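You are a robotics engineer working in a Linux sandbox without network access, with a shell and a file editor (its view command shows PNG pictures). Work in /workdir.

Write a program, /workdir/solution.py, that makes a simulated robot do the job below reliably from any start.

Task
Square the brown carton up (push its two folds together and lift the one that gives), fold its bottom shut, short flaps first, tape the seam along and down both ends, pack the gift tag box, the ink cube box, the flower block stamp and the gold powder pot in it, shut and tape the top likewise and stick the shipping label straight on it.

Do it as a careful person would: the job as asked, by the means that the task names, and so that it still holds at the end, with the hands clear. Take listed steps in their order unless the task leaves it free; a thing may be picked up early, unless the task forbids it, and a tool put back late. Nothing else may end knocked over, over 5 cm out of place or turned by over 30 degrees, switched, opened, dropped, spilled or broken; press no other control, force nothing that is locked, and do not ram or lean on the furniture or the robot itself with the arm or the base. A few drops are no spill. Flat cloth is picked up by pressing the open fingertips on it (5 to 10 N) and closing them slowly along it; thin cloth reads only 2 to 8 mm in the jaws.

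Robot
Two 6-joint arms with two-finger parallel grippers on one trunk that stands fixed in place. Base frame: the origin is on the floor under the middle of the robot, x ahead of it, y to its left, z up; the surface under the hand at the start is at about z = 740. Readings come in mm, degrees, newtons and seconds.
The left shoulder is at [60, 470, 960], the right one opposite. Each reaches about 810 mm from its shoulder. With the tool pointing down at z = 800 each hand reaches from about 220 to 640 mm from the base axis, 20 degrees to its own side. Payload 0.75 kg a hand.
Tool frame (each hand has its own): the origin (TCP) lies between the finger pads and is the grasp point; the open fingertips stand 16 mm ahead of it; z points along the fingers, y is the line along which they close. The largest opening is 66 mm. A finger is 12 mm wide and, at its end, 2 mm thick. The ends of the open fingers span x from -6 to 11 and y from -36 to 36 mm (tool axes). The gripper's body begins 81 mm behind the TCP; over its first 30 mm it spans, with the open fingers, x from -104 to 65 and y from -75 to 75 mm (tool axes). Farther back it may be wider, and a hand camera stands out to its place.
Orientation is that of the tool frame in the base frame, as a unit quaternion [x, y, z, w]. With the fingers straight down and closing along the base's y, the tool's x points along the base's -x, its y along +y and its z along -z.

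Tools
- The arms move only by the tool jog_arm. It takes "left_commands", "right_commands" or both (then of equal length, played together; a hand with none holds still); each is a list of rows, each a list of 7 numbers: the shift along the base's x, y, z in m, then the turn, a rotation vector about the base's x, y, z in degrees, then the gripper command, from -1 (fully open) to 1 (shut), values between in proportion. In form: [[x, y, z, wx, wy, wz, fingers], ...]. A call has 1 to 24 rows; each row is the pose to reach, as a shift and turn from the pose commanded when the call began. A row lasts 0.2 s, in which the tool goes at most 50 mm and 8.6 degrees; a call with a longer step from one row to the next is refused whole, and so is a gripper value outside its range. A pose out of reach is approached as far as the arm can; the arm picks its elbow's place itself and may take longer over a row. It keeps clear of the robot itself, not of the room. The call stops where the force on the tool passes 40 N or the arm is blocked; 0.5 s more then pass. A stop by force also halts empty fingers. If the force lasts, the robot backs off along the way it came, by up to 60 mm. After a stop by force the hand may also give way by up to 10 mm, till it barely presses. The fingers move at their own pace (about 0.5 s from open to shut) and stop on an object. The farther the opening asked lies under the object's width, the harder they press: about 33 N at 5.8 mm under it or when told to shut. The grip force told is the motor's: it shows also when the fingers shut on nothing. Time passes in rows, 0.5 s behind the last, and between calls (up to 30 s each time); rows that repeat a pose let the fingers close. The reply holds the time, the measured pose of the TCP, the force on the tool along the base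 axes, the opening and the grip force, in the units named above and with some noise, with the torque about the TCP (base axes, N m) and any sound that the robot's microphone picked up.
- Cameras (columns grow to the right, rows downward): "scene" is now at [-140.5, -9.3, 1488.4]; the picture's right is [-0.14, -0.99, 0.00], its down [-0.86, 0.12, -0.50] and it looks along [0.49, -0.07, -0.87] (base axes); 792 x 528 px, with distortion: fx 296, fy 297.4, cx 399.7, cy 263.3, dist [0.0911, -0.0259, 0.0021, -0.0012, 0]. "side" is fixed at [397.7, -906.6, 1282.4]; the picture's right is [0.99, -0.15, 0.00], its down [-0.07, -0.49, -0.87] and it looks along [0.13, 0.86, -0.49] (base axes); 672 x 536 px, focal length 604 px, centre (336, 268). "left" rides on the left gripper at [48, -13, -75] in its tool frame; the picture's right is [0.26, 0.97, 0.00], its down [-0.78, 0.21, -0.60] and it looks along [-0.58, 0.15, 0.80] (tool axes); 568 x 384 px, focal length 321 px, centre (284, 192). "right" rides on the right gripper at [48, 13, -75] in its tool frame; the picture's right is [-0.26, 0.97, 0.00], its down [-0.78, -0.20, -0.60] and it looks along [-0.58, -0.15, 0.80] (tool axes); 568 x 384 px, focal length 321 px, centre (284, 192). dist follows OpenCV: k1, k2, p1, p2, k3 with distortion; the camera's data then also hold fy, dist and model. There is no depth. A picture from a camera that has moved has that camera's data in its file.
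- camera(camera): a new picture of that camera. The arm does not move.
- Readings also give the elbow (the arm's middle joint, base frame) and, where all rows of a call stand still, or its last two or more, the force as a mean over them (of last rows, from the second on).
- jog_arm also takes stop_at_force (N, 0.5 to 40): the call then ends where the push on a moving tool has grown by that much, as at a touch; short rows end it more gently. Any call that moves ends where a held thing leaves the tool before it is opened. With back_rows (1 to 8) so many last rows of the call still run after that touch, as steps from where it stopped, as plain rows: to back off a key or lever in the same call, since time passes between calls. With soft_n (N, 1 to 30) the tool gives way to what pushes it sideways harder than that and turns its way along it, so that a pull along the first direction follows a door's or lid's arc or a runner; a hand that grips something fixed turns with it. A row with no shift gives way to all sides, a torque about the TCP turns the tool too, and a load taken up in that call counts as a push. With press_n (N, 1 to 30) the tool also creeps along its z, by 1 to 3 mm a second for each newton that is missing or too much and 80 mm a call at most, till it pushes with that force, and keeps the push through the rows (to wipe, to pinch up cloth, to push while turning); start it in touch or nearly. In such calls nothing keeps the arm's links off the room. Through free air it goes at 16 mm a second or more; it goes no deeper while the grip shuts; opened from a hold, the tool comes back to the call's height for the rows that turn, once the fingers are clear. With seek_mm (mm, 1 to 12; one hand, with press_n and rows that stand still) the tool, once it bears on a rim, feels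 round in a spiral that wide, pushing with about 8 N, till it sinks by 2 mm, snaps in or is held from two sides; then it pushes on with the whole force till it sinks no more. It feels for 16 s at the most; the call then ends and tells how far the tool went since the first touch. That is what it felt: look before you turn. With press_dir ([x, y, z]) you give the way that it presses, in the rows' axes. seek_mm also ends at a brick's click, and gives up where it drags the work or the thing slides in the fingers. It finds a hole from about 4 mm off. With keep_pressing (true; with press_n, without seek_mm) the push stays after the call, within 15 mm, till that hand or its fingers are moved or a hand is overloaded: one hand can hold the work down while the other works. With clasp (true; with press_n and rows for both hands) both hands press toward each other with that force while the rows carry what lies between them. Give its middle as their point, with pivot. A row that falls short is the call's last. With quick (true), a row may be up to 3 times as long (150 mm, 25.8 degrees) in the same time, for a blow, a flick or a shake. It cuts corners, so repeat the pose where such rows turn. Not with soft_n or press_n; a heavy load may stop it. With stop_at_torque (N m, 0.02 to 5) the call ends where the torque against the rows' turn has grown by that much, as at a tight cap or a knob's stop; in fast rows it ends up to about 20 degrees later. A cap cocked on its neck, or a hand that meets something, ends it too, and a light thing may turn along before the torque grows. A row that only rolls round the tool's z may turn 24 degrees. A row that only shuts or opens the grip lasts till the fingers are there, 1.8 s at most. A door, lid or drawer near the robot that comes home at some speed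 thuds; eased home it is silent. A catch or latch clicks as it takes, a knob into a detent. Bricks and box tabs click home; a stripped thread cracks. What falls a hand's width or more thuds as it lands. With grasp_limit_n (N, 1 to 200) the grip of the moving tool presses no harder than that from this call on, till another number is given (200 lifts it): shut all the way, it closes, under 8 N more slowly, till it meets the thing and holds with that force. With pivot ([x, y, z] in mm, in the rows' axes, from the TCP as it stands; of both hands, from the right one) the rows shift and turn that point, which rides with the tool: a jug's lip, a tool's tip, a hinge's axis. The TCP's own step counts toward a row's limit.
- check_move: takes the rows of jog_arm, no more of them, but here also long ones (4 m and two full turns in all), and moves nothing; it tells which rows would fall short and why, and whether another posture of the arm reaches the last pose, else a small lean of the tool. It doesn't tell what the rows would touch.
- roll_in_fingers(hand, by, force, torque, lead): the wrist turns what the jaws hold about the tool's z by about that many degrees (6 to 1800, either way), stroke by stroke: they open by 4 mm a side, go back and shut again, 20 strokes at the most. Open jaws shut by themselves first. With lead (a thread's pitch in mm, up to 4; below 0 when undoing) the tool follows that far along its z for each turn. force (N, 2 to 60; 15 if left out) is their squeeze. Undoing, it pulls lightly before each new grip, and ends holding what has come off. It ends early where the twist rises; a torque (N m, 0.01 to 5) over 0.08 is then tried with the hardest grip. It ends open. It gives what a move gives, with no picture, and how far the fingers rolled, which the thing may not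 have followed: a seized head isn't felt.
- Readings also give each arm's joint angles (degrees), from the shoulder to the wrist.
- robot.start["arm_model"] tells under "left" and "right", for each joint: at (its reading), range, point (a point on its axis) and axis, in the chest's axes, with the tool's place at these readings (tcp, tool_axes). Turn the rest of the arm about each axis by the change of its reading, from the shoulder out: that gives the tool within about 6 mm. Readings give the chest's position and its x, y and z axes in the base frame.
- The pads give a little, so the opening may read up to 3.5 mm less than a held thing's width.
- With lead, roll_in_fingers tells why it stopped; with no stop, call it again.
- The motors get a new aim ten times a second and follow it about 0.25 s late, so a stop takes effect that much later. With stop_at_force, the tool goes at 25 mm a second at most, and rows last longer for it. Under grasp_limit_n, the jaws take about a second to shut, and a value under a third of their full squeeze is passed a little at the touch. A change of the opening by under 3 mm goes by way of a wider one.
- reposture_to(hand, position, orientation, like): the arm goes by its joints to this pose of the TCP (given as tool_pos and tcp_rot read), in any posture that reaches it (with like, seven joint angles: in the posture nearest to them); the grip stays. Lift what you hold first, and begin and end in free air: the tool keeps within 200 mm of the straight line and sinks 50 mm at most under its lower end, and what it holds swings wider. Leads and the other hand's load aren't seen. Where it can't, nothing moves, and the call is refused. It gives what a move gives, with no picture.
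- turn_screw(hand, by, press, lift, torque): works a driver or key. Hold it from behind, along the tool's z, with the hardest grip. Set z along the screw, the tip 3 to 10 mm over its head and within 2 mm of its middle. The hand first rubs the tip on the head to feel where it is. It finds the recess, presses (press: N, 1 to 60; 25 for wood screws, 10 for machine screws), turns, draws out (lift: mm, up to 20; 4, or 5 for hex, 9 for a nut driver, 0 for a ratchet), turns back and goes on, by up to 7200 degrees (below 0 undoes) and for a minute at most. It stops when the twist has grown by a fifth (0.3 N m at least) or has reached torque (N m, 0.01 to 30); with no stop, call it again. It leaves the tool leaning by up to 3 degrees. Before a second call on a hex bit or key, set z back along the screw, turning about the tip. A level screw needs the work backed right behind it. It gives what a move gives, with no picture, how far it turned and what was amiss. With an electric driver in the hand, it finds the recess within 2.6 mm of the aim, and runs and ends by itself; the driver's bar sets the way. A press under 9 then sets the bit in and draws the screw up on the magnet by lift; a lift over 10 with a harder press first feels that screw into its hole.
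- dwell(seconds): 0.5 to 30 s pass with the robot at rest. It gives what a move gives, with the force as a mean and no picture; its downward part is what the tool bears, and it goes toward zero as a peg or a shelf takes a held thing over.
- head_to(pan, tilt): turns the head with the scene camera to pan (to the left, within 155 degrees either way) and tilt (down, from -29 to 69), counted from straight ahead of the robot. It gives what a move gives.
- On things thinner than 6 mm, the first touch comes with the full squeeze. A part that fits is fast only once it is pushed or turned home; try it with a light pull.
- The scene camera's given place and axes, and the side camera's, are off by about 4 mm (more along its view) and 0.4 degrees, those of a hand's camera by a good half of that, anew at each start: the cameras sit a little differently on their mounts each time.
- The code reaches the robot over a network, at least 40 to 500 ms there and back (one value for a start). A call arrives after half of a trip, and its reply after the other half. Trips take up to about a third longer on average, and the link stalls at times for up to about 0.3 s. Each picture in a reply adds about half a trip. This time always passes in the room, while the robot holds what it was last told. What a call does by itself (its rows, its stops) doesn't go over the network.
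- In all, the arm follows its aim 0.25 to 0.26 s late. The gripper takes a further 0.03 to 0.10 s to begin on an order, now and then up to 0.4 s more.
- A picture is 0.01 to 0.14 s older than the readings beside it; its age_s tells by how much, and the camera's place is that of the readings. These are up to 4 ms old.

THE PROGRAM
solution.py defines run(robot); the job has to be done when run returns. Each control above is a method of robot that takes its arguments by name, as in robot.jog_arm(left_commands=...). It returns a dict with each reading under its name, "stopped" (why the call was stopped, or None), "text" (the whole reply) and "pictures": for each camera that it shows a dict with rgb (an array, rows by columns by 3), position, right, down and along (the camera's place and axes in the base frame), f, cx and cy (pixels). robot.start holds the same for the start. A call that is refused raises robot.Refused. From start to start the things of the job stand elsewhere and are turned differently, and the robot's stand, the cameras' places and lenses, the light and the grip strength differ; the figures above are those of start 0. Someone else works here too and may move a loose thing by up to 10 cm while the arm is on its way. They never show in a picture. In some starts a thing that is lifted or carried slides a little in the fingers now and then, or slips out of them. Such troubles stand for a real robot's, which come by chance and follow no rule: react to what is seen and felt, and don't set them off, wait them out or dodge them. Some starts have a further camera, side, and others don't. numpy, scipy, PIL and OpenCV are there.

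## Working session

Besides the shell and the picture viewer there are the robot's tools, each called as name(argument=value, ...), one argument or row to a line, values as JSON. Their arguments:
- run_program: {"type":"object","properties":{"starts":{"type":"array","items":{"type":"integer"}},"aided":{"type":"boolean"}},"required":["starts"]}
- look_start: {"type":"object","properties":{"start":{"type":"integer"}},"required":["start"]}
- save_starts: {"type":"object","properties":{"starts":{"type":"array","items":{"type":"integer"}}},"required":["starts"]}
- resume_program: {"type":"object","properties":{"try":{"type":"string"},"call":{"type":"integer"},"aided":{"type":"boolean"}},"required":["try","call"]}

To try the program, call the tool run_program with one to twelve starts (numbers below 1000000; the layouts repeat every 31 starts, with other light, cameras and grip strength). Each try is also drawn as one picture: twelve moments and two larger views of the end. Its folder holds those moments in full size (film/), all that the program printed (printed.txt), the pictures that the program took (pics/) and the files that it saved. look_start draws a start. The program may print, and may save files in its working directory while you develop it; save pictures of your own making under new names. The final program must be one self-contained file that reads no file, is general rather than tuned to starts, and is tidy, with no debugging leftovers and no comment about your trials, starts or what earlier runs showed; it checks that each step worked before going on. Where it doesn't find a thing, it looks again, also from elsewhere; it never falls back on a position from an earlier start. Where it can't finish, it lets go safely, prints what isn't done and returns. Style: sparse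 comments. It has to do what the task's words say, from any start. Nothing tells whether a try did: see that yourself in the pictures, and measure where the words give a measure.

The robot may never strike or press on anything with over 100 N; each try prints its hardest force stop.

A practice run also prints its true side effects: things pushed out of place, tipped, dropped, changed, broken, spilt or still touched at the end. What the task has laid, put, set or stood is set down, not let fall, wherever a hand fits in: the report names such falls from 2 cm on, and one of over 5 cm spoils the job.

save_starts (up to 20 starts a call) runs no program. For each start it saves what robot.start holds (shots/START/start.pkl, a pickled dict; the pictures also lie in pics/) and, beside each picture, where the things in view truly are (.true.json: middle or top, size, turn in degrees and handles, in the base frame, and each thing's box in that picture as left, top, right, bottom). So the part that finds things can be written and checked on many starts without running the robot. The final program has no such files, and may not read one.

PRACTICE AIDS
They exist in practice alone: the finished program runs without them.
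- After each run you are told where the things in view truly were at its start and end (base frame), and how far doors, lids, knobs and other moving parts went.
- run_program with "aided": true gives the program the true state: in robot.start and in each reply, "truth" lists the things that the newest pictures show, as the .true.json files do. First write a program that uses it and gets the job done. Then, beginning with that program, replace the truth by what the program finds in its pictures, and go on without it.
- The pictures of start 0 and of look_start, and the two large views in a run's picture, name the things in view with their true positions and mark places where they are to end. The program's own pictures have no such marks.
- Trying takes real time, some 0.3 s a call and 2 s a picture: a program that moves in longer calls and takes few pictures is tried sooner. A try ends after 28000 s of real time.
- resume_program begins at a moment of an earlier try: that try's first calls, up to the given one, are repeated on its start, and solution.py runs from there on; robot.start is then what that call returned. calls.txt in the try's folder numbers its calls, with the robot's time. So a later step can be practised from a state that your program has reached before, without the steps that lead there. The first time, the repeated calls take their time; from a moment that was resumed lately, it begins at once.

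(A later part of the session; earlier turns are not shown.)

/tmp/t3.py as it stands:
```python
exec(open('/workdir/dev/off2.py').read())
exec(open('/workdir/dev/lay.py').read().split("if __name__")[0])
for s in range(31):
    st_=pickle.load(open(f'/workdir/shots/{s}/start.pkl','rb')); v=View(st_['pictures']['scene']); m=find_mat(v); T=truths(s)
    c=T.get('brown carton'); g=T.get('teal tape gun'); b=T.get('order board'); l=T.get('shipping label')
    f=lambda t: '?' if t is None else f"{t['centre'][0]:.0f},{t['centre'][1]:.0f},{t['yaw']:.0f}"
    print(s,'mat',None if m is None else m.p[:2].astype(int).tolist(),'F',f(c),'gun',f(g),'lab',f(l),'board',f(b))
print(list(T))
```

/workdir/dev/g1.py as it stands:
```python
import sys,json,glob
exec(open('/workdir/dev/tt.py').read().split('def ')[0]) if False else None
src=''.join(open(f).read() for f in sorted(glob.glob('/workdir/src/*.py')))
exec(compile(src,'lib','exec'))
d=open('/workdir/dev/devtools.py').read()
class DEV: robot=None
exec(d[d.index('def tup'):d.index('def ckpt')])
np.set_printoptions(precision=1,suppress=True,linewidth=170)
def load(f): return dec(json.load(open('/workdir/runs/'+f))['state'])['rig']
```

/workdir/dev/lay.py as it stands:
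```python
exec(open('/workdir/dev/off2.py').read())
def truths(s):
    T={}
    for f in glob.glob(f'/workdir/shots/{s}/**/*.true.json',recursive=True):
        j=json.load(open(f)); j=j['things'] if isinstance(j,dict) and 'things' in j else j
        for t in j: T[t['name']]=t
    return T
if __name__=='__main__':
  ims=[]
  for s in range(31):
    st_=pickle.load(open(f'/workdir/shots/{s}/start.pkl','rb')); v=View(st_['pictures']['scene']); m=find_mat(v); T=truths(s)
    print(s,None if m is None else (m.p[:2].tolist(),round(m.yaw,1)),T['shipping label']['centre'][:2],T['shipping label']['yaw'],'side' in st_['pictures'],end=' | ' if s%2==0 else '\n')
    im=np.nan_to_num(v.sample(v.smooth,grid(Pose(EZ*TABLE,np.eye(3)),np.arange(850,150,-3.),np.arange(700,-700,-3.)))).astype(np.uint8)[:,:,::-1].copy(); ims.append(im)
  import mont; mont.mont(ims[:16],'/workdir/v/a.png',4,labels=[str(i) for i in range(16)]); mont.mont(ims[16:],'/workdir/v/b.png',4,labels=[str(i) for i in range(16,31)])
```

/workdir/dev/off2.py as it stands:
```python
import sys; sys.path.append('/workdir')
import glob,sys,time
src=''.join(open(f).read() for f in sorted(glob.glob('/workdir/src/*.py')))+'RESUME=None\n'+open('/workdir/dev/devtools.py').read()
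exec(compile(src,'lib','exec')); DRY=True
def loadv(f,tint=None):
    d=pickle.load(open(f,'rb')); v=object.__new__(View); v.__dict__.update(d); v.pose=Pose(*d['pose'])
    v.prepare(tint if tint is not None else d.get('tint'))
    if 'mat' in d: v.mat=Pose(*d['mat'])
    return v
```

```bash
cd /workdir/dev && sed -i 's/for d in ((0,0,0).*/for d in ((0,-25,0),(0,-35,0),(0,-60,0)):/; /^# labelling/,$d' t3.py && timeout 100 python3 t3.py; cd .. && cp solution.py dev/final_085.py && rm -rf dev/src_085 && cp -r src dev/src_085
```

```text
[ 324.6 -277.6  769. ] -8.201465260549009 [ 432.5 -101.   787. ] -33.84818793945574
(0, -25, 0) -22 [-20. -10.   0.] -6 1.1
(0, -35, 0) -30 [-20. -20.   0.] -6 1.0
(0, -60, 0) -46 there is no room to set the tape gun down 1.0
[ 370. -320.  769.]
```

run_program(
  starts=[248,249,250,251,252,253,256,258,260,271,274,278],
  aided=false,
)

```text
start 248: the program ran to its end; ended at 1107 s after 485 calls; force stops 0; side effects: none; picture: runs/085_start248/film.png
truly, at the start (base frame, mm): brown carton middle [510.0, 62.0, 742.0], turned -95.0 degrees; gift tag box middle [416.0, 313.0, 763.0], turned -30.0 degrees; brown carton inside top [470.0, 65.0, 818.0], turned -95.0 degrees; ink cube box middle [380.0, 253.0, 761.0], turned -30.0 degrees; flower block stamp middle [453.0, 377.0, 761.0], turned -30.0 degrees; gold powder pot middle [489.0, 439.0, 768.0], turned -30.0 degrees; shipping label middle [464.0, -465.0, 815.0], turned -106.0 degrees; order board middle [435.0, 346.0, 744.0], turned -30.0 degrees; brown carton back bottom flap middle [414.0, -81.0, 751.0], turned to 0.0 degrees (shut 90.0, open 0.0); brown carton right bottom flap middle [415.0, -111.0, 744.0], turned to -0.0 degrees (shut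 90.0, open 0.0); brown carton front bottom flap middle [426.0, 68.0, 742.0], turned to 0.0 degrees (shut 90.0, open 0.0); brown carton left bottom flap middle [433.0, 98.0, 748.0], turned to 0.0 degrees (shut 90.0, open 0.0); brown carton left wall middle [512.0, 92.0, 748.0], turned to 2.0 degrees (shut 90.0, open 0.0); brown carton back wall middle [497.0, -88.0, 751.0], turned to 178.0 degrees (shut 90.0, open 0.0); brown carton right wall middle [495.0, -118.0, 744.0], turned to 2.0 degrees (shut 90.0, open 0.0); teal napkin middle [722.0, 504.0, 764.0], its own corners [[645.0, 573.0, 744.0], [637.0, 451.0, 769.0], [798.0, 448.0, 753.0], [810.0, 573.0, 773.0]], 31% lying open
truly, at the end (base frame, mm): brown carton middle [497.0, 35.0, 787.0], turned -71.0 degrees; gift tag box middle [426.0, 69.0, 762.0], turned -70.0 degrees; brown carton inside top [424.0, 10.0, 748.0], turned -71.0 degrees; ink cube box middle [421.0, -46.0, 760.0], turned -71.0 degrees; flower block stamp middle [479.0, -16.0, 761.0], turned 17.0 degrees; gold powder pot middle [367.0, 36.0, 768.0], turned -177.0 degrees; shipping label middle [392.0, 1.0, 835.0], turned 19.0 degrees; label feeder middle [489.0, -472.0, 777.0], turned -106.0 degrees; order board middle [434.0, 347.0, 744.0], turned -30.0 degrees; teal tape gun middle [496.0, -305.0, 769.0], turned 1.0 degrees
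truly, parts that move: brown carton back bottom flap turns from 90 (shut) to 0 (open) degrees: 0 at the start, -7.2 to 90.3 on the way, 90 at the end; brown carton right bottom flap turns from 90 (shut) to 0 (open) degrees: -0 at the start, -0.4 to 120.4 on the way, 89.7 at the end; brown carton front bottom flap turns from 90 (shut) to 0 (open) degrees: 0 at the start, -3.1 to 90.3 on the way, 90 at the end; brown carton left bottom flap turns from 90 (shut) to 0 (open) degrees: 0 at the start, -0.6 to 121.5 on the way, 89.7 at the end; brown carton left wall turns from 90 (shut) to 0 (open) degrees: 2 at the start, 2 to 135 on the way, 89.5 at the end; brown carton back wall turns from 90 (shut) to 0 (open) degrees: 178 at the start, 45 to 178 on the way, 90.5 at the end; brown carton right wall turns from 90 (shut) to 0 (open) degrees: 2 at the start, 2 to 135 on the way, 89.5 at the end; brown carton left top flap turns from 90 (shut) to 0 (open) degrees: 0 at the start, -104.6 to 118.1 on the way, 89.9 at the end

start 249: the program ran to its end; ended at 1263 s after 540 calls; force stops 0; side effects: none; picture: runs/085_start249/film.png
truly, at the start (base frame, mm): brown carton middle [486.0, 75.0, 742.0], turned -84.0 degrees; gift tag box middle [414.0, 386.0, 763.0], turned 177.0 degrees; brown carton inside top [446.0, 71.0, 818.0], turned -84.0 degrees; ink cube box middle [417.0, 456.0, 761.0], turned 177.0 degrees; flower block stamp middle [410.0, 312.0, 761.0], turned 177.0 degrees; gold powder pot middle [407.0, 240.0, 768.0], turned 177.0 degrees; shipping label middle [450.0, -440.0, 815.0], turned -112.0 degrees; order board middle [412.0, 348.0, 744.0], turned 177.0 degrees; brown carton back bottom flap middle [417.0, -82.0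, 751.0], turned to 0.0 degrees (shut 90.0, open 0.0); brown carton front bottom flap middle [402.0, 67.0, 742.0], turned to 0.0 degrees (shut 90.0, open 0.0); brown carton left bottom flap middle [403.0, 97.0, 748.0], turned to 0.0 degrees (shut 90.0, open 0.0); brown carton right bottom flap middle [424.0, -112.0, 744.0], turned to -0.0 degrees (shut 90.0, open 0.0); brown carton back wall middle [500.0, -74.0, 751.0], turned to 178.0 degrees (shut 90.0, open 0.0); brown carton left wall middle [483.0, 105.0, 748.0], turned to 2.0 degrees (shut 90.0, open 0.0); brown carton right wall middle [503.0, -104.0, 744.0], turned to 2.0 degrees (shut 90.0, open 0.0); brown carton back top flap middle [584.0, -66.0, 751.0], turned to 0.0 degrees (shut 90.0, open 0.0)
truly, at the end (base frame, mm): brown carton middle [498.0, 35.0, 787.0], turned -70.0 degrees; gift tag box middle [421.0, 67.0, 762.0], turned 112.0 degrees; brown carton inside top [426.0, 8.0, 748.0], turned -70.0 degrees; ink cube box middle [422.0, -47.0, 760.0], turned -71.0 degrees; flower block stamp middle [481.0, -19.0, 761.0], turned -160.0 degrees; gold powder pot middle [364.0, 34.0, 768.0], turned 72.0 degrees; shipping label middle [399.0, -4.0, 835.0], turned 21.0 degrees; label feeder middle [474.0, -449.0, 777.0], turned -112.0 degrees; order board middle [410.0, 350.0, 744.0], turned 177.0 degrees; teal tape gun middle [495.0, -273.0, 769.0], turned -10.0 degrees
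truly, parts that move: brown carton back bottom flap turns from 90 (shut) to 0 (open) degrees: 0 at the start, -2.7 to 90.3 on the way, 90 at the end; brown carton front bottom flap turns from 90 (shut) to 0 (open) degrees: 0 at the start, -1.8 to 90.3 on the way, 90 at the end; brown carton left bottom flap turns from 90 (shut) to 0 (open) degrees: 0 at the start, -0.5 to 121.2 on the way, 89.7 at the end; brown carton right bottom flap turns from 90 (shut) to 0 (open) degrees: -0 at the start, -0.1 to 120.2 on the way, 89.7 at the end; brown carton back wall turns from 90 (shut) to 0 (open) degrees: 178 at the start, 45 to 178 on the way, 90.7 at the end; brown carton left wall turns from 90 (shut) to 0 (open) degrees: 2 at the start, 2 to 92 on the way, 89.3 at the end; brown carton right wall turns from 90 (shut) to 0 (open) degrees: 2 at the start, 2 to 135 on the way, 89.3 at the end; brown carton back top flap turns from 90 (shut) to 0 (open) degrees: 0 at the start, -100.9 to 90.3 on the way, 90.2 at the end
Trying again to tape the bottom, because a move was stopped: stopped in row 9 (right hand): the held thing left the tool; the commanded pose is now the measured one

start 250: the program ran to its end; ended at 811 s after 338 calls; force stops 0; side effects: none; picture: runs/085_start250/film.png
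truly, at the start (base frame, mm): brown carton middle [491.0, 62.0, 742.0], turned -102.0 degrees; gift tag box middle [548.0, 411.0, 763.0], turned -167.0 degrees; brown carton inside top [453.0, 70.0, 818.0], turned -102.0 degrees; ink cube box middle [532.0, 479.0, 761.0], turned -167.0 degrees; flower block stamp middle [565.0, 339.0, 761.0], turned -167.0 degrees; gold powder pot middle [582.0, 269.0, 768.0], turned -167.0 degrees; shipping label middle [565.0, -439.0, 815.0], turned -99.0 degrees; brown carton back bottom flap middle [379.0, -68.0, 751.0], turned to 0.0 degrees (shut 90.0, open 0.0); brown carton right bottom flap middle [377.0, -99.0, 744.0], turned to -0.0 degrees (shut 90.0, open 0.0); brown carton back wall middle [461.0, -85.0, 751.0], turned to 178.0 degrees (shut 90.0, open 0.0); brown carton right wall middle [455.0, -115.0, 744.0], turned to 2.0 degrees (shut 90.0, open 0.0); brown carton front bottom flap middle [409.0, 78.0, 742.0], turned to 0.0 degrees (shut 90.0, open 0.0); brown carton left bottom flap middle [419.0, 107.0, 748.0], turned to 0.0 degrees (shut 90.0, open 0.0); brown carton back top flap middle [543.0, -102.0, 751.0], turned to 0.0 degrees (shut 90.0, open 0.0); brown carton right top flap middle [533.0, -131.0, 744.0], turned to -0.0 degrees (shut 90.0, open 0.0); brown carton left wall middle [497.0, 91.0, 748.0], turned to 2.0 degrees (shut 90.0, open 0.0)
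truly, at the end (base frame, mm): brown carton middle [389.0, -129.0, 861.0], turned -45.0 degrees; gift tag box middle [548.0, 411.0, 763.0], turned -167.0 degrees; brown carton inside top [443.0, -75.0, 901.0], turned -45.0 degrees; ink cube box middle [532.0, 479.0, 761.0], turned -167.0 degrees; flower block stamp middle [565.0, 339.0, 761.0], turned -167.0 degrees; gold powder pot middle [582.0, 269.0, 768.0], turned -167.0 degrees; shipping label middle [565.0, -439.0, 815.0], turned -99.0 degrees; label feeder middle [591.0, -443.0, 777.0], turned -99.0 degrees; order board middle [557.0, 374.0, 744.0], turned -167.0 degrees
truly, parts that move: brown carton back bottom flap turns from 90 (shut) to 0 (open) degrees: 0 at the start, -2.1 to 90.3 on the way, 90.3 at the end; brown carton right bottom flap turns from 90 (shut) to 0 (open) degrees: -0 at the start, -0.5 to 119.6 on the way, 90 at the end; brown carton back wall turns from 90 (shut) to 0 (open) degrees: 178 at the start, 45 to 178 on the way, 90.3 at the end; brown carton right wall turns from 90 (shut) to 0 (open) degrees: 2 at the start, 2 to 135 on the way, 89.7 at the end; brown carton front bottom flap turns from 90 (shut) to 0 (open) degrees: 0 at the start, -1.6 to 90.3 on the way, 90.2 at the end; brown carton left bottom flap turns from 90 (shut) to 0 (open) degrees: 0 at the start, -0.3 to 121.7 on the way, 90 at the end; brown carton back top flap turns from 90 (shut) to 0 (open) degrees: 0 at the start, -0.5 to 0.9 on the way, 0 at the end; brown carton right top flap turns from 90 (shut) to 0 (open) degrees: -0 at the start, -0 to -0 on the way, 0 at the end
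Trying again to tape the bottom, because the tape does not cover the seam
Trying again to tape the bottom, because the tape does not cover the seam
Trying again to tape the bottom, because a move was stopped: stopped in row 24 (right hand): the held thing left the tool; the commanded pose is now the measured one
Not done, because the tape gun was not found: tape the bottom, put the gun back, turn the carton over, spread the flaps, pack the goods, fold the top, tape the top, put the gun back, bring the carton to the label, peel the label off, stick it on

start 251: the program ran to its end; ended at 1187 s after 524 calls; force stops 0; side effects: none; picture: runs/085_start251/film.png
truly, at the start (base frame, mm): gift tag box middle [372.0, 370.0, 763.0], turned -16.0 degrees; brown carton inside top [452.0, 124.0, 818.0], turned -179.0 degrees; ink cube box middle [353.0, 303.0, 761.0], turned -16.0 degrees; flower block stamp middle [391.0, 442.0, 761.0], turned -16.0 degrees; gold powder pot middle [411.0, 511.0, 768.0], turned -16.0 degrees; shipping label middle [362.0, -410.0, 815.0], turned -69.0 degrees; order board middle [382.0, 407.0, 744.0], turned -16.0 degrees; brown carton back top flap middle [305.0, -3.0, 751.0], turned to 0.0 degrees (shut 90.0, open 0.0); brown carton right top flap middle [275.0, 0.0, 744.0], turned to -0.0 degrees (shut 90.0, open 0.0); brown carton back wall middle [303.0, 81.0, 751.0], turned to 178.0 degrees (shut 90.0, open 0.0); brown carton front top flap middle [455.0, 1.0, 742.0], turned to 0.0 degrees (shut 90.0, open 0.0); brown carton left top flap middle [485.0, 5.0, 748.0], turned to 0.0 degrees (shut 90.0, open 0.0); brown carton left wall middle [483.0, 85.0, 748.0], turned to 2.0 degrees (shut 90.0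, open 0.0); brown carton back bottom flap middle [301.0, 165.0, 751.0], turned to 0.0 degrees (shut 90.0, open 0.0); teal tape gun middle [419.0, -223.0, 769.0], turned 5.0 degrees; brown carton front bottom flap middle [451.0, 168.0, 742.0], turned to 0.0 degrees (shut 90.0, open 0.0)
truly, at the end (base frame, mm): brown carton middle [477.0, 2.0, 787.0], turned -79.0 degrees; gift tag box middle [409.0, 46.0, 762.0], turned -80.0 degrees; ink cube box middle [389.0, -64.0, 760.0], turned -80.0 degrees; flower block stamp middle [452.0, -46.0, 761.0], turned 10.0 degrees; gold powder pot middle [346.0, 25.0, 768.0], turned 162.0 degrees; shipping label middle [372.0, -9.0, 835.0], turned 11.0 degrees; label feeder middle [387.0, -401.0, 777.0], turned -69.0 degrees; order board middle [364.0, 412.0, 744.0], turned -22.0 degrees; purple napkin middle [620.0, -535.0, 766.0], its own corners [[522.0, -467.0, 747.0], [578.0, -554.0, 793.0], [692.0, -592.0, 769.0], [675.0, -467.0, 754.0]], 29% lying open; teal napkin middle [622.0, 554.0, 764.0], its own corners [[545.0, 623.0, 744.0], [537.0, 500.0, 769.0], [699.0, 497.0, 753.0], [710.0, 623.0, 773.0]], 31% lying open; teal tape gun middle [429.0, -227.0, 769.0], turned 1.0 degrees
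truly, parts that move: brown carton back top flap turns from 90 (shut) to 0 (open) degrees: 0 at the start, -100.8 to 90.3 on the way, 90.3 at the end; brown carton right top flap turns from 90 (shut) to 0 (open) degrees: -0 at the start, -105.6 to 114.1 on the way, 90 at the end; brown carton back wall turns from 90 (shut) to 0 (open) degrees: 178 at the start, 45 to 178 on the way, 90.4 at the end; brown carton front top flap turns from 90 (shut) to 0 (open) degrees: 0 at the start, -90 to 90.3 on the way, 90.2 at the end; brown carton left top flap turns from 90 (shut) to 0 (open) degrees: 0 at the start, -101.7 to 113.3 on the way, 90 at the end; brown carton left wall turns from 90 (shut) to 0 (open) degrees: 2 at the start, 2 to 92 on the way, 89.6 at the end; brown carton back bottom flap turns from 90 (shut) to 0 (open) degrees: 0 at the start, -2.1 to 90.3 on the way, 90 at the end; brown carton front bottom flap turns from 90 (shut) to 0 (open) degrees: 0 at the start, -1.8 to 90.3 on the way, 90 at the end

start 252: the program ran to its end; ended at 1232 s after 506 calls; force stops 0; side effects: none; picture: runs/085_start252/film.png
truly, at the start (base frame, mm): brown carton middle [505.0, 79.0, 742.0], turned -104.0 degrees; gift tag box middle [409.0, 336.0, 763.0], turned 4.0 degrees; brown carton inside top [467.0, 88.0, 818.0], turned -104.0 degrees; ink cube box middle [414.0, 266.0, 761.0], turned 4.0 degrees; flower block stamp middle [403.0, 410.0, 761.0], turned 4.0 degrees; gold powder pot middle [398.0, 482.0, 768.0], turned 4.0 degrees; shipping label middle [464.0, -445.0, 815.0], turned -90.0 degrees; brown carton back bottom flap middle [388.0, -47.0, 751.0], turned to 0.0 degrees (shut 90.0, open 0.0); brown carton right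 bottom flap middle [385.0, -77.0, 744.0], turned to -0.0 degrees (shut 90.0, open 0.0); order board middle [406.0, 374.0, 744.0], turned 4.0 degrees; brown carton back wall middle [469.0, -67.0, 751.0], turned to 178.0 degrees (shut 90.0, open 0.0); brown carton right wall middle [462.0, -97.0, 744.0], turned to 2.0 degrees (shut 90.0, open 0.0); brown carton front bottom flap middle [424.0, 98.0, 742.0], turned to 0.0 degrees (shut 90.0, open 0.0); brown carton left bottom flap middle [434.0, 127.0, 748.0], turned to 0.0 degrees (shut 90.0, open 0.0); brown carton back top flap middle [551.0, -87.0, 751.0], turned to 0.0 degrees (shut 90.0, open 0.0); brown carton left wall middle [512.0, 108.0, 748.0], turned to 2.0 degrees (shut 90.0, open 0.0)
truly, at the end (base frame, mm): gift tag box middle [431.0, 69.0, 762.0], turned -70.0 degrees; brown carton inside top [435.0, 7.0, 748.0], turned -71.0 degrees; ink cube box middle [433.0, -45.0, 760.0], turned -70.0 degrees; flower block stamp middle [489.0, -17.0, 761.0], turned 18.0 degrees; gold powder pot middle [376.0, 34.0, 768.0], turned -153.0 degrees; shipping label middle [411.0, 2.0, 835.0], turned 18.0 degrees; label feeder middle [490.0, -445.0, 777.0], turned -90.0 degrees; order board middle [406.0, 374.0, 744.0], turned 4.0 degrees; teal tape gun middle [468.0, -283.0, 769.0], turned 1.0 degrees
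truly, parts that move: brown carton back bottom flap turns from 90 (shut) to 0 (open) degrees: 0 at the start, -2 to 90.3 on the way, 90 at the end; brown carton right bottom flap turns from 90 (shut) to 0 (open) degrees: -0 at the start, -0.3 to 120.3 on the way, 89.7 at the end; brown carton back wall turns from 90 (shut) to 0 (open) degrees: 178 at the start, 45 to 178 on the way, 90.5 at the end; brown carton right wall turns from 90 (shut) to 0 (open) degrees: 2 at the start, 2 to 135 on the way, 89.5 at the end; brown carton front bottom flap turns from 90 (shut) to 0 (open) degrees: 0 at the start, -0.1 to 90.3 on the way, 90 at the end; brown carton left bottom flap turns from 90 (shut) to 0 (open) degrees: 0 at the start, -0.4 to 123.6 on the way, 89.7 at the end; brown carton back top flap turns from 90 (shut) to 0 (open) degrees: 0 at the start, -99.9 to 90.3 on the way, 90.2 at the end; brown carton left wall turns from 90 (shut) to 0 (open) degrees: 2 at the start, 2 to 135 on the way, 89.5 at the end

start 253: the program ran to its end; ended at 1132 s after 509 calls; force stops 0; side effects: none; picture: runs/085_start253/film.png
truly, at the start (base frame, mm): brown carton middle [414.0, 180.0, 742.0], turned -122.0 degrees; gift tag box middle [367.0, 461.0, 763.0], turned 15.0 degrees; brown carton inside top [381.0, 201.0, 818.0], turned -122.0 degrees; ink cube box middle [385.0, 393.0, 761.0], turned 15.0 degrees; flower block stamp middle [348.0, 532.0, 761.0], turned 15.0 degrees; gold powder pot middle [329.0, 602.0, 768.0], turned 15.0 degrees; shipping label middle [374.0, -347.0, 815.0], turned -95.0 degrees; brown carton back wall middle [334.0, 53.0, 751.0], turned to 178.0 degrees (shut 90.0, open 0.0); brown carton back top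 flap middle [405.0, 9.0, 751.0], turned to 0.0 degrees (shut 90.0, open 0.0); brown carton right wall middle [318.0, 28.0, 744.0], turned to 2.0 degrees (shut 90.0, open 0.0); brown carton right top flap middle [386.0, -15.0, 744.0], turned to -0.0 degrees (shut 90.0, open 0.0); brown carton back bottom flap middle [263.0, 98.0, 751.0], turned to 0.0 degrees (shut 90.0, open 0.0); brown carton right bottom flap middle [251.0, 71.0, 744.0], turned to -0.0 degrees (shut 90.0, open 0.0); brown carton front top flap middle [485.0, 135.0, 742.0], turned to 0.0 degrees (shut 90.0, open 0.0); teal tape gun middle [431.0, -186.0, 769.0], turned 6.0 degrees; brown carton left wall middle [431.0, 206.0, 748.0], turned to 2.0 degrees (shut 90.0, open 0.0)
truly, at the end (base frame, mm): gift tag box middle [399.0, 71.0, 762.0], turned -79.0 degrees; brown carton inside top [390.0, 9.0, 748.0], turned -80.0 degrees; ink cube box middle [378.0, -42.0, 760.0], turned -80.0 degrees; flower block stamp middle [441.0, -25.0, 761.0], turned 9.0 degrees; gold powder pot middle [341.0, 45.0, 768.0], turned 180.0 degrees; shipping label middle [366.0, 14.0, 835.0], turned 12.0 degrees; order board middle [356.0, 497.0, 744.0], turned 15.0 degrees; label feeder middle [400.0, -349.0, 777.0], turned -94.0 degrees; purple napkin middle [620.0, -485.0, 766.0], its own corners [[522.0, -417.0, 747.0], [578.0, -504.0, 793.0], [692.0, -542.0, 769.0], [675.0, -417.0, 754.0]], 29% lying open; teal napkin middle [622.0, 604.0, 764.0], its own corners [[545.0, 673.0, 744.0], [537.0, 550.0, 769.0], [699.0, 547.0, 753.0], [710.0, 673.0, 773.0]], 31% lying open
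truly, parts that move: brown carton back wall turns from 90 (shut) to 0 (open) degrees: 178 at the start, 45 to 178 on the way, 90.4 at the end; brown carton back top flap turns from 90 (shut) to 0 (open) degrees: 0 at the start, -101.8 to 90.3 on the way, 90.3 at the end; brown carton right wall turns from 90 (shut) to 0 (open) degrees: 2 at the start, 2 to 135 on the way, 89.6 at the end; brown carton right top flap turns from 90 (shut) to 0 (open) degrees: -0 at the start, -105.3 to 122.4 on the way, 90 at the end; brown carton back bottom flap turns from 90 (shut) to 0 (open) degrees: 0 at the start, -4.3 to 90.3 on the way, 90 at the end; brown carton right bottom flap turns from 90 (shut) to 0 (open) degrees: -0 at the start, -0.1 to 118.4 on the way, 89.7 at the end; brown carton front top flap turns from 90 (shut) to 0 (open) degrees: 0 at the start, -95.7 to 90.3 on the way, 90.2 at the end; brown carton left wall turns from 90 (shut) to 0 (open) degrees: 2 at the start, 2 to 91.9 on the way, 89.6 at the end

start 256: the program ran to its end; ended at 1327 s after 532 calls; force stops 0; side effects: none; picture: runs/085_start256/film.png
truly, at the start (base frame, mm): brown carton middle [437.0, 188.0, 742.0], turned -83.0 degrees; gift tag box middle [641.0, 462.0, 763.0], turned 100.0 degrees; brown carton inside top [398.0, 183.0, 818.0], turned -83.0 degrees; ink cube box middle [710.0, 473.0, 761.0], turned 100.0 degrees; flower block stamp middle [568.0, 449.0, 761.0], turned 100.0 degrees; gold powder pot middle [497.0, 437.0, 768.0], turned 100.0 degrees; shipping label middle [420.0, -302.0, 815.0], turned -112.0 degrees; brown carton back bottom flap middle [372.0, 29.0, 751.0], turned to 0.0 degrees (shut 90.0, open 0.0); brown carton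 right bottom flap middle [379.0, 0.0, 744.0], turned to -0.0 degrees (shut 90.0, open 0.0); brown carton back wall middle [455.0, 39.0, 751.0], turned to 178.0 degrees (shut 90.0, open 0.0); brown carton front bottom flap middle [354.0, 178.0, 742.0], turned to 0.0 degrees (shut 90.0, open 0.0); brown carton left bottom flap middle [354.0, 208.0, 748.0], turned to 0.0 degrees (shut 90.0, open 0.0); teal tape gun middle [433.0, -136.0, 769.0], turned -4.0 degrees; brown carton left wall middle [434.0, 218.0, 748.0], turned to 2.0 degrees (shut 90.0, open 0.0); brown carton back top flap middle [538.0, 49.0, 751.0], turned to 0.0 degrees (shut 90.0, open 0.0); brown carton right top flap middle [538.0, 19.0, 744.0], turned to -0.0 degrees (shut 90.0, open 0.0)
truly, at the end (base frame, mm): brown carton middle [464.0, 60.0, 787.0], turned -81.0 degrees; gift tag box middle [396.0, 102.0, 762.0], turned 100.0 degrees; brown carton inside top [388.0, 48.0, 748.0], turned -81.0 degrees; ink cube box middle [375.0, -7.0, 760.0], turned 100.0 degrees; flower block stamp middle [437.0, 14.0, 761.0], turned 7.0 degrees; gold powder pot middle [338.0, 85.0, 768.0], turned -72.0 degrees; shipping label middle [357.0, 38.0, 835.0], turned 10.0 degrees; label feeder middle [444.0, -312.0, 777.0], turned -112.0 degrees; order board middle [604.0, 455.0, 744.0], turned 100.0 degrees
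truly, parts that move: brown carton back bottom flap turns from 90 (shut) to 0 (open) degrees: 0 at the start, -4.2 to 90.3 on the way, 90 at the end; brown carton right bottom flap turns from 90 (shut) to 0 (open) degrees: -0 at the start, -0.1 to 120.4 on the way, 89.7 at the end; brown carton back wall turns from 90 (shut) to 0 (open) degrees: 178 at the start, 45 to 178 on the way, 90.6 at the end; brown carton front bottom flap turns from 90 (shut) to 0 (open) degrees: 0 at the start, -1.7 to 90.3 on the way, 89.9 at the end; brown carton left bottom flap turns from 90 (shut) to 0 (open) degrees: 0 at the start, 0 to 119.8 on the way, 89.7 at the end; brown carton left wall turns from 90 (shut) to 0 (open) degrees: 2 at the start, 2 to 92 on the way, 89.4 at the end; brown carton back top flap turns from 90 (shut) to 0 (open) degrees: 0 at the start, -101.2 to 90.3 on the way, 90.2 at the end; brown carton right top flap turns from 90 (shut) to 0 (open) degrees: -0 at the start, -104.9 to 121.5 on the way, 89.9 at the end

start 258: the program ran to its end; ended at 1279 s after 526 calls; force stops 0; side effects: none; picture: runs/085_start258/film.png
truly, at the start (base frame, mm): brown carton middle [371.0, 89.0, 742.0], turned -85.0 degrees; gift tag box middle [451.0, 381.0, 763.0], turned 76.0 degrees; brown carton inside top [332.0, 86.0, 818.0], turned -85.0 degrees; ink cube box middle [519.0, 364.0, 761.0], turned 76.0 degrees; flower block stamp middle [379.0, 398.0, 761.0], turned 76.0 degrees; gold powder pot middle [309.0, 416.0, 768.0], turned 76.0 degrees; shipping label middle [363.0, -406.0, 815.0], turned -99.0 degrees; brown carton back bottom flap middle [302.0, -68.0, 751.0], turned to 0.0 degrees (shut 90.0, open 0.0); brown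 carton front bottom flap middle [288.0, 81.0, 742.0], turned to 0.0 degrees (shut 90.0, open 0.0); brown carton left bottom flap middle [289.0, 112.0, 748.0], turned to 0.0 degrees (shut 90.0, open 0.0); brown carton back wall middle [385.0, -60.0, 751.0], turned to 178.0 degrees (shut 90.0, open 0.0); brown carton left wall middle [368.0, 119.0, 748.0], turned to 2.0 degrees (shut 90.0, open 0.0); brown carton right wall middle [388.0, -90.0, 744.0], turned to 2.0 degrees (shut 90.0, open 0.0); brown carton back top flap middle [469.0, -52.0, 751.0], turned to 0.0 degrees (shut 90.0, open 0.0); brown carton front top flap middle [454.0, 97.0, 742.0], turned to 0.0 degrees (shut 90.0, open 0.0); brown carton left top flap middle [448.0, 127.0, 748.0], turned to 0.0 degrees (shut 90.0, open 0.0)
truly, at the end (base frame, mm): brown carton middle [483.0, 22.0, 787.0], turned -79.0 degrees; gift tag box middle [414.0, 66.0, 762.0], turned -78.0 degrees; brown carton inside top [407.0, 7.0, 748.0], turned -79.0 degrees; ink cube box middle [397.0, -44.0, 760.0], turned -78.0 degrees; flower block stamp middle [456.0, -25.0, 761.0], turned -169.0 degrees; gold powder pot middle [355.0, 44.0, 768.0], turned -89.0 degrees; shipping label middle [376.0, 7.0, 835.0], turned 11.0 degrees; label feeder middle [389.0, -409.0, 777.0], turned -99.0 degrees; order board middle [414.0, 390.0, 744.0], turned 76.0 degrees; purple napkin middle [621.0, -535.0, 766.0], its own corners [[522.0, -467.0, 747.0], [579.0, -554.0, 793.0], [692.0, -591.0, 769.0], [675.0, -467.0, 754.0]], 29% lying open; teal napkin middle [622.0, 554.0, 764.0], its own corners [[545.0, 623.0, 744.0], [537.0, 501.0, 769.0], [698.0, 498.0, 753.0], [710.0, 623.0, 773.0]], 31% lying open; teal tape gun middle [430.0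, -212.0, 769.0], turned -10.0 degrees
truly, parts that move: brown carton back bottom flap turns from 90 (shut) to 0 (open) degrees: 0 at the start, -4.7 to 90.3 on the way, 90 at the end; brown carton front bottom flap turns from 90 (shut) to 0 (open) degrees: 0 at the start, -1.2 to 90.3 on the way, 90 at the end; brown carton left bottom flap turns from 90 (shut) to 0 (open) degrees: 0 at the start, 0 to 120.9 on the way, 89.7 at the end; brown carton back wall turns from 90 (shut) to 0 (open) degrees: 178 at the start, 45 to 178 on the way, 90.3 at the end; brown carton left wall turns from 90 (shut) to 0 (open) degrees: 2 at the start, 2 to 135 on the way, 89.7 at the end; brown carton right wall turns from 90 (shut) to 0 (open) degrees: 2 at the start, 2 to 135 on the way, 89.7 at the end; brown carton back top flap turns from 90 (shut) to 0 (open) degrees: 0 at the start, -98.6 to 90.3 on the way, 90.2 at the end; brown carton front top flap turns from 90 (shut) to 0 (open) degrees: 0 at the start, -91.8 to 90.3 on the way, 90.2 at the end

start 260: the program ran to its end; ended at 1241 s after 519 calls; force stops 0; side effects: none; picture: runs/085_start260/film.png
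truly, at the start (base frame, mm): gift tag box middle [504.0, 379.0, 763.0], turned -106.0 degrees; brown carton inside top [314.0, 142.0, 818.0], turned -103.0 degrees; ink cube box middle [437.0, 398.0, 761.0], turned -106.0 degrees; flower block stamp middle [575.0, 358.0, 761.0], turned -106.0 degrees; gold powder pot middle [644.0, 339.0, 768.0], turned -106.0 degrees; shipping label middle [361.0, -404.0, 815.0], turned -87.0 degrees; order board middle [540.0, 368.0, 744.0], turned -106.0 degrees; brown carton back wall middle [318.0, -13.0, 751.0], turned to 178.0 degrees (shut 90.0, open 0.0); brown carton back bottom flap middle [236.0, 7.0, 751.0], turned to 0.0 degrees (shut 90.0, open 0.0); brown carton right wall middle [311.0, -42.0, 744.0], turned to 2.0 degrees (shut 90.0, open 0.0); brown carton right bottom flap middle [233.0, -23.0, 744.0], turned to -0.0 degrees (shut 90.0, open 0.0); brown carton back top flap middle [399.0, -32.0, 751.0], turned to 0.0 degrees (shut 90.0, open 0.0); teal napkin middle [622.0, 554.0, 764.0], its own corners [[545.0, 623.0, 744.0], [537.0, 500.0, 769.0], [699.0, 497.0, 753.0], [710.0, 623.0, 773.0]], 31% lying open; brown carton front bottom flap middle [271.0, 153.0, 742.0], turned to 0.0 degrees (shut 90.0, open 0.0); brown carton left wall middle [360.0, 162.0, 748.0], turned to 2.0 degrees (shut 90.0, open 0.0); brown carton left top flap middle [437.0, 144.0, 748.0], turned to 0.0 degrees (shut 90.0, open 0.0)
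truly, at the end (base frame, mm): brown carton middle [501.0, 35.0, 787.0], turned -70.0 degrees; gift tag box middle [425.0, 70.0, 762.0], turned 109.0 degrees; brown carton inside top [428.0, 9.0, 748.0], turned -70.0 degrees; ink cube box middle [425.0, -43.0, 760.0], turned 111.0 degrees; flower block stamp middle [478.0, -14.0, 761.0], turned -159.0 degrees; gold powder pot middle [373.0, 37.0, 768.0], turned 105.0 degrees; shipping label middle [403.0, 2.0, 835.0], turned 20.0 degrees; label feeder middle [387.0, -402.0, 777.0], turned -87.0 degrees; order board middle [540.0, 369.0, 744.0], turned -106.0 degrees; purple napkin middle [620.0, -535.0, 766.0], its own corners [[522.0, -467.0, 747.0], [578.0, -554.0, 793.0], [692.0, -592.0, 769.0], [675.0, -467.0, 754.0]], 29% lying open; teal napkin middle [622.0, 554.0, 764.0], its own corners [[545.0, 623.0, 744.0], [537.0, 500.0, 769.0], [699.0, 497.0, 753.0], [710.0, 623.0, 773.0]], 31% lying open; teal tape gun middle [425.0, -217.0, 769.0], turned 0.0 degrees
truly, parts that move: brown carton back wall turns from 90 (shut) to 0 (open) degrees: 178 at the start, 45 to 178 on the way, 90.5 at the end; brown carton back bottom flap turns from 90 (shut) to 0 (open) degrees: 0 at the start, -2.1 to 90.3 on the way, 90 at the end; brown carton right wall turns from 90 (shut) to 0 (open) degrees: 2 at the start, 2 to 135 on the way, 89.5 at the end; brown carton right bottom flap turns from 90 (shut) to 0 (open) degrees: -0 at the start, -0.7 to 121.1 on the way, 89.7 at the end; brown carton back top flap turns from 90 (shut) to 0 (open) degrees: 0 at the start, -101.6 to 90.3 on the way, 90.2 at the end; brown carton front bottom flap turns from 90 (shut) to 0 (open) degrees: 0 at the start, -0.1 to 90.3 on the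 way, 90 at the end; brown carton left wall turns from 90 (shut) to 0 (open) degrees: 2 at the start, 2 to 135 on the way, 89.5 at the end; brown carton left top flap turns from 90 (shut) to 0 (open) degrees: 0 at the start, -103.4 to 118.2 on the way, 89.9 at the end

start 271: the program ran to its end; ended at 1347 s after 545 calls; force stops 0; side effects: none; picture: runs/085_start271/film.png
truly, at the start (base frame, mm): brown carton middle [427.0, 197.0, 742.0], turned -90.0 degrees; gift tag box middle [411.0, 442.0, 763.0], turned -101.0 degrees; brown carton inside top [388.0, 197.0, 818.0], turned -90.0 degrees; ink cube box middle [342.0, 454.0, 761.0], turned -101.0 degrees; flower block stamp middle [484.0, 428.0, 761.0], turned -101.0 degrees; gold powder pot middle [555.0, 415.0, 768.0], turned -101.0 degrees; shipping label middle [363.0, -341.0, 815.0], turned -83.0 degrees; brown carton back bottom flap middle [343.0, 47.0, 751.0], turned to 0.0 degrees (shut 90.0, open 0.0); brown carton right bottom flap middle [347.0, 17.0, 744.0], turned to -0.0 degrees (shut 90.0, open 0.0); brown carton back wall middle [427.0, 47.0, 751.0], turned to 178.0 degrees (shut 90.0, open 0.0); brown carton right wall middle [427.0, 17.0, 744.0], turned to 2.0 degrees (shut 90.0, open 0.0); brown carton front bottom flap middle [344.0, 197.0, 742.0], turned to 0.1 degrees (shut 90.0, open 0.0); brown carton left bottom flap middle [348.0, 227.0, 748.0], turned to 0.0 degrees (shut 90.0, open 0.0); brown carton back top flap middle [511.0, 47.0, 751.0], turned to 0.0 degrees (shut 90.0, open 0.0); brown carton right top flap middle [507.0, 17.0, 744.0], turned to -0.0 degrees (shut 90.0, open 0.0); brown carton left wall middle [427.0, 227.0, 748.0],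 turned to 2.0 degrees (shut 90.0, open 0.0)
truly, at the end (base frame, mm): brown carton middle [481.0, 55.0, 787.0], turned -71.0 degrees; gift tag box middle [408.0, 90.0, 762.0], turned 109.0 degrees; brown carton inside top [408.0, 30.0, 748.0], turned -71.0 degrees; ink cube box middle [405.0, -24.0, 760.0], turned 111.0 degrees; flower block stamp middle [462.0, 4.0, 761.0], turned -161.0 degrees; gold powder pot middle [350.0, 59.0, 768.0], turned 98.0 degrees; shipping label middle [376.0, 23.0, 835.0], turned 19.0 degrees; label feeder middle [389.0, -338.0, 777.0], turned -83.0 degrees; order board middle [449.0, 435.0, 744.0], turned -101.0 degrees; purple napkin middle [620.0, -485.0, 766.0], its own corners [[522.0, -417.0, 747.0], [578.0, -504.0, 793.0], [692.0, -542.0, 769.0], [675.0, -417.0, 754.0]], 29% lying open; teal napkin middle [622.0, 604.0, 764.0], its own corners [[545.0, 673.0, 744.0], [537.0, 550.0, 769.0], [699.0, 547.0, 753.0], [710.0, 673.0, 773.0]], 31% lying open
truly, parts that move: brown carton back bottom flap turns from 90 (shut) to 0 (open) degrees: 0 at the start, -4.8 to 90.3 on the way, 90 at the end; brown carton right bottom flap turns from 90 (shut) to 0 (open) degrees: -0 at the start, -5 to 121.1 on the way, 89.7 at the end; brown carton back wall turns from 90 (shut) to 0 (open) degrees: 178 at the start, 45 to 178 on the way, 90.4 at the end; brown carton right wall turns from 90 (shut) to 0 (open) degrees: 2 at the start, 2 to 135 on the way, 89.6 at the end; brown carton front bottom flap turns from 90 (shut) to 0 (open) degrees: 0.1 at the start, -2.2 to 90.3 on the way, 90 at the end; brown carton left bottom flap turns from 90 (shut) to 0 (open) degrees: 0 at the start, -0.5 to 121.1 on the way, 89.7 at the end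; brown carton back top flap turns from 90 (shut) to 0 (open) degrees: 0 at the start, -100.1 to 90.3 on the way, 90.2 at the end; brown carton right top flap turns from 90 (shut) to 0 (open) degrees: -0 at the start, -104.8 to 120 on the way, 89.9 at the end

start 274: the program ran to its end; ended at 1217 s after 528 calls; force stops 0; side effects: none; picture: runs/085_start274/film.png
truly, at the start (base frame, mm): gift tag box middle [361.0, 436.0, 763.0], turned -160.0 degrees; brown carton inside top [301.0, 10.0, 818.0], turned -16.0 degrees; ink cube box middle [337.0, 502.0, 761.0], turned -160.0 degrees; flower block stamp middle [387.0, 367.0, 761.0], turned -160.0 degrees; gold powder pot middle [412.0, 299.0, 768.0], turned -160.0 degrees; shipping label middle [404.0, -452.0, 815.0], turned -111.0 degrees; brown carton left bottom flap middle [261.0, -20.0, 748.0], turned to 0.0 degrees (shut 90.0, open 0.0); brown carton front bottom flap middle [289.0, -32.0, 742.0], turned to 0.0 degrees (shut 90.0, open 0.0); brown carton left wall middle [283.0, 57.0, 748.0], turned to 2.0 degrees (shut 90.0, open 0.0); brown carton left top flap middle [305.0, 133.0, 748.0], turned to 0.0 degrees (shut 90.0, open 0.0); brown carton back bottom flap middle [433.0, -73.0, 751.0], turned to 0.0 degrees (shut 90.0, open 0.0); brown carton front top flap middle [335.0, 129.0, 742.0], turned to 0.0 degrees (shut 90.0, open 0.0); brown carton back wall middle [456.0, 7.0, 751.0], turned to 178.0 degrees (shut 90.0, open 0.0); order board middle [375.0, 401.0, 744.0], turned -160.0 degrees; brown carton right bottom flap middle [463.0, -78.0, 744.0], turned to -0.0 degrees (shut 90.0, open 0.0); brown carton back top flap middle [479.0, 88.0, 751.0], turned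 to 0.0 degrees (shut 90.0, open 0.0)
truly, at the end (base frame, mm): brown carton middle [487.0, 23.0, 787.0], turned -80.0 degrees; gift tag box middle [420.0, 67.0, 762.0], turned 100.0 degrees; brown carton inside top [411.0, 10.0, 748.0], turned -80.0 degrees; ink cube box middle [398.0, -42.0, 760.0], turned 102.0 degrees; flower block stamp middle [458.0, -22.0, 761.0], turned 11.0 degrees; gold powder pot middle [360.0, 46.0, 768.0], turned 51.0 degrees; shipping label middle [381.0, 9.0, 835.0], turned 9.0 degrees; label feeder middle [429.0, -461.0, 777.0], turned -111.0 degrees; order board middle [374.0, 401.0, 744.0], turned -160.0 degrees; teal tape gun middle [425.0, -268.0, 769.0], turned -9.0 degrees; teal napkin middle [622.0, 504.0, 764.0], its own corners [[545.0, 573.0, 744.0], [537.0, 450.0, 769.0], [699.0, 447.0, 753.0], [710.0, 573.0, 773.0]], 31% lying open; purple napkin middle [620.0, -585.0, 766.0], its own corners [[522.0, -517.0, 747.0], [578.0, -604.0, 793.0], [692.0, -642.0, 769.0], [675.0, -517.0, 754.0]], 29% lying open
truly, parts that move: brown carton left bottom flap turns from 90 (shut) to 0 (open) degrees: 0 at the start, -0.4 to 120.9 on the way, 89.7 at the end; brown carton front bottom flap turns from 90 (shut) to 0 (open) degrees: 0 at the start, -1.4 to 90.3 on the way, 90 at the end; brown carton left wall turns from 90 (shut) to 0 (open) degrees: 2 at the start, 2 to 135 on the way, 89.5 at the end; brown carton left top flap turns from 90 (shut) to 0 (open) degrees: 0 at the start, -102.8 to 115.7 on the way, 89.9 at the end; brown carton back bottom flap turns from 90 (shut) to 0 (open) degrees: 0 at the start, -2.2 to 90.3 on the way, 90 at the end; brown carton front top flap turns from 90 (shut) to 0 (open) degrees: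 0 at the start, -93.6 to 90.3 on the way, 90.2 at the end; brown carton back wall turns from 90 (shut) to 0 (open) degrees: 178 at the start, 45 to 178 on the way, 90.5 at the end; brown carton right bottom flap turns from 90 (shut) to 0 (open) degrees: -0 at the start, -0.3 to 120.5 on the way, 89.7 at the end

start 278: the program ran to its end; ended at 1210 s after 526 calls; force stops 1, the hardest at 40 N; side effects: none; picture: runs/085_start278/film.png
truly, at the start (base frame, mm): gift tag box middle [386.0, 540.0, 763.0], turned 175.0 degrees; brown carton inside top [551.0, 197.0, 818.0], turned 178.0 degrees; ink cube box middle [392.0, 609.0, 761.0], turned 175.0 degrees; flower block stamp middle [380.0, 466.0, 761.0], turned 175.0 degrees; gold powder pot middle [373.0, 394.0, 768.0], turned 175.0 degrees; shipping label middle [395.0, -313.0, 815.0], turned -93.0 degrees; brown carton right top flap middle [368.0, 83.0, 744.0], turned to -0.0 degrees (shut 90.0, open 0.0); brown carton back top flap middle [398.0, 78.0, 751.0], turned to 0.0 degrees (shut 90.0, open 0.0); brown carton right wall middle [370.0, 163.0, 744.0], turned to 2.0 degrees (shut 90.0, open 0.0); brown carton back wall middle [400.0, 162.0, 751.0], turned to 178.0 degrees (shut 90.0, open 0.0); teal tape gun middle [447.0, -156.0, 769.0], turned -4.0 degrees; brown carton right bottom flap middle [372.0, 243.0, 744.0], turned to -0.0 degrees (shut 90.0, open 0.0); brown carton back bottom flap middle [402.0, 246.0, 751.0], turned to 0.0 degrees (shut 90.0, open 0.0); brown carton front top flap middle [548.0, 74.0, 742.0], turned to 0.0 degrees (shut 90.0, open 0.0); order board middle [383.0, 502.0, 744.0], turned 175.0 degrees; brown carton left top flap middle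 [578.0, 77.0, 748.0], turned to 0.0 degrees (shut 90.0, open 0.0)
truly, at the end (base frame, mm): gift tag box middle [415.0, 87.0, 762.0], turned 102.0 degrees; ink cube box middle [398.0, -23.0, 760.0], turned 101.0 degrees; flower block stamp middle [457.0, -3.0, 761.0], turned -169.0 degrees; gold powder pot middle [356.0, 65.0, 768.0], turned 21.0 degrees; shipping label middle [381.0, 22.0, 835.0], turned 8.0 degrees; order board middle [383.0, 502.0, 744.0], turned 175.0 degrees; label feeder middle [421.0, -314.0, 777.0], turned -93.0 degrees
truly, parts that move: brown carton right top flap turns from 90 (shut) to 0 (open) degrees: -0 at the start, -106.6 to 121.5 on the way, 89.9 at the end; brown carton back top flap turns from 90 (shut) to 0 (open) degrees: 0 at the start, -99.5 to 90.3 on the way, 90.2 at the end; brown carton right wall turns from 90 (shut) to 0 (open) degrees: 2 at the start, 2 to 135 on the way, 89.5 at the end; brown carton back wall turns from 90 (shut) to 0 (open) degrees: 178 at the start, 45 to 178 on the way, 90.5 at the end; brown carton right bottom flap turns from 90 (shut) to 0 (open) degrees: -0 at the start, -0.6 to 120.8 on the way, 89.7 at the end; brown carton back bottom flap turns from 90 (shut) to 0 (open) degrees: 0 at the start, -4.2 to 90.3 on the way, 90 at the end; brown carton front top flap turns from 90 (shut) to 0 (open) degrees: 0 at the start, -92.7 to 90.3 on the way, 90.2 at the end; brown carton left top flap turns from 90 (shut) to 0 (open) degrees: 0 at the start, -103.4 to 115.4 on the way, 89.9 at the end
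Trying again to square the carton, because a move was stopped: stopped in row 21 (right hand): the force on the tool passed its limit at 40 N (the readings are from after the stop); the commanded pose is now the measured one
```

```bash
cd /workdir; for s in 248 249 250 251 252 253 256 258 260 271 274 278; do echo "== $s $(wc -l < runs/085_start$s/printed.txt)"; done; python3 - <<'E'
import cv2,glob,numpy as np
ims=[]
for s in (248,249,250,251,252,253,256,258,260,271,274,278):
    f=sorted(glob.glob(f'runs/085_start{s}/pics/*_scene.png'))[-1]; im=cv2.imread(f)
    im=cv2.resize(im[210:350,320:540],None,fx=2,fy=2,interpolation=cv2.INTER_CUBIC); im=np.clip(255*(im/255.)**0.8,0,255).astype(np.uint8); cv2.putText(im,str(s),(5,20),0,0.7,(0,255,255),2); ims.append(im)
cv2.imwrite('dev/o.png',np.vstack([np.hstack(ims[i:i+3]) for i in range(0,12,3)]))
E
cmp solution.py runs/085_start278/solution.py && echo same; grep -n "open(\|pickle\|import os\|truth" solution.py; grep -n "#" solution.py | grep -v "# ----" | head -20
```

```text
== 248 0
== 249 1
== 250 4
== 251 0
== 252 0
== 253 0
== 256 0
== 258 0
== 260 0
== 271 0
== 274 0
== 278 1
same
2018:# The roller's way: place along the seam, height over the top, the gun's slope, push along the seam and push up.
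2361:# x, y and yaw in the carton; the hand's best pitch, by how much less it still clears the rim, and its offset.
```

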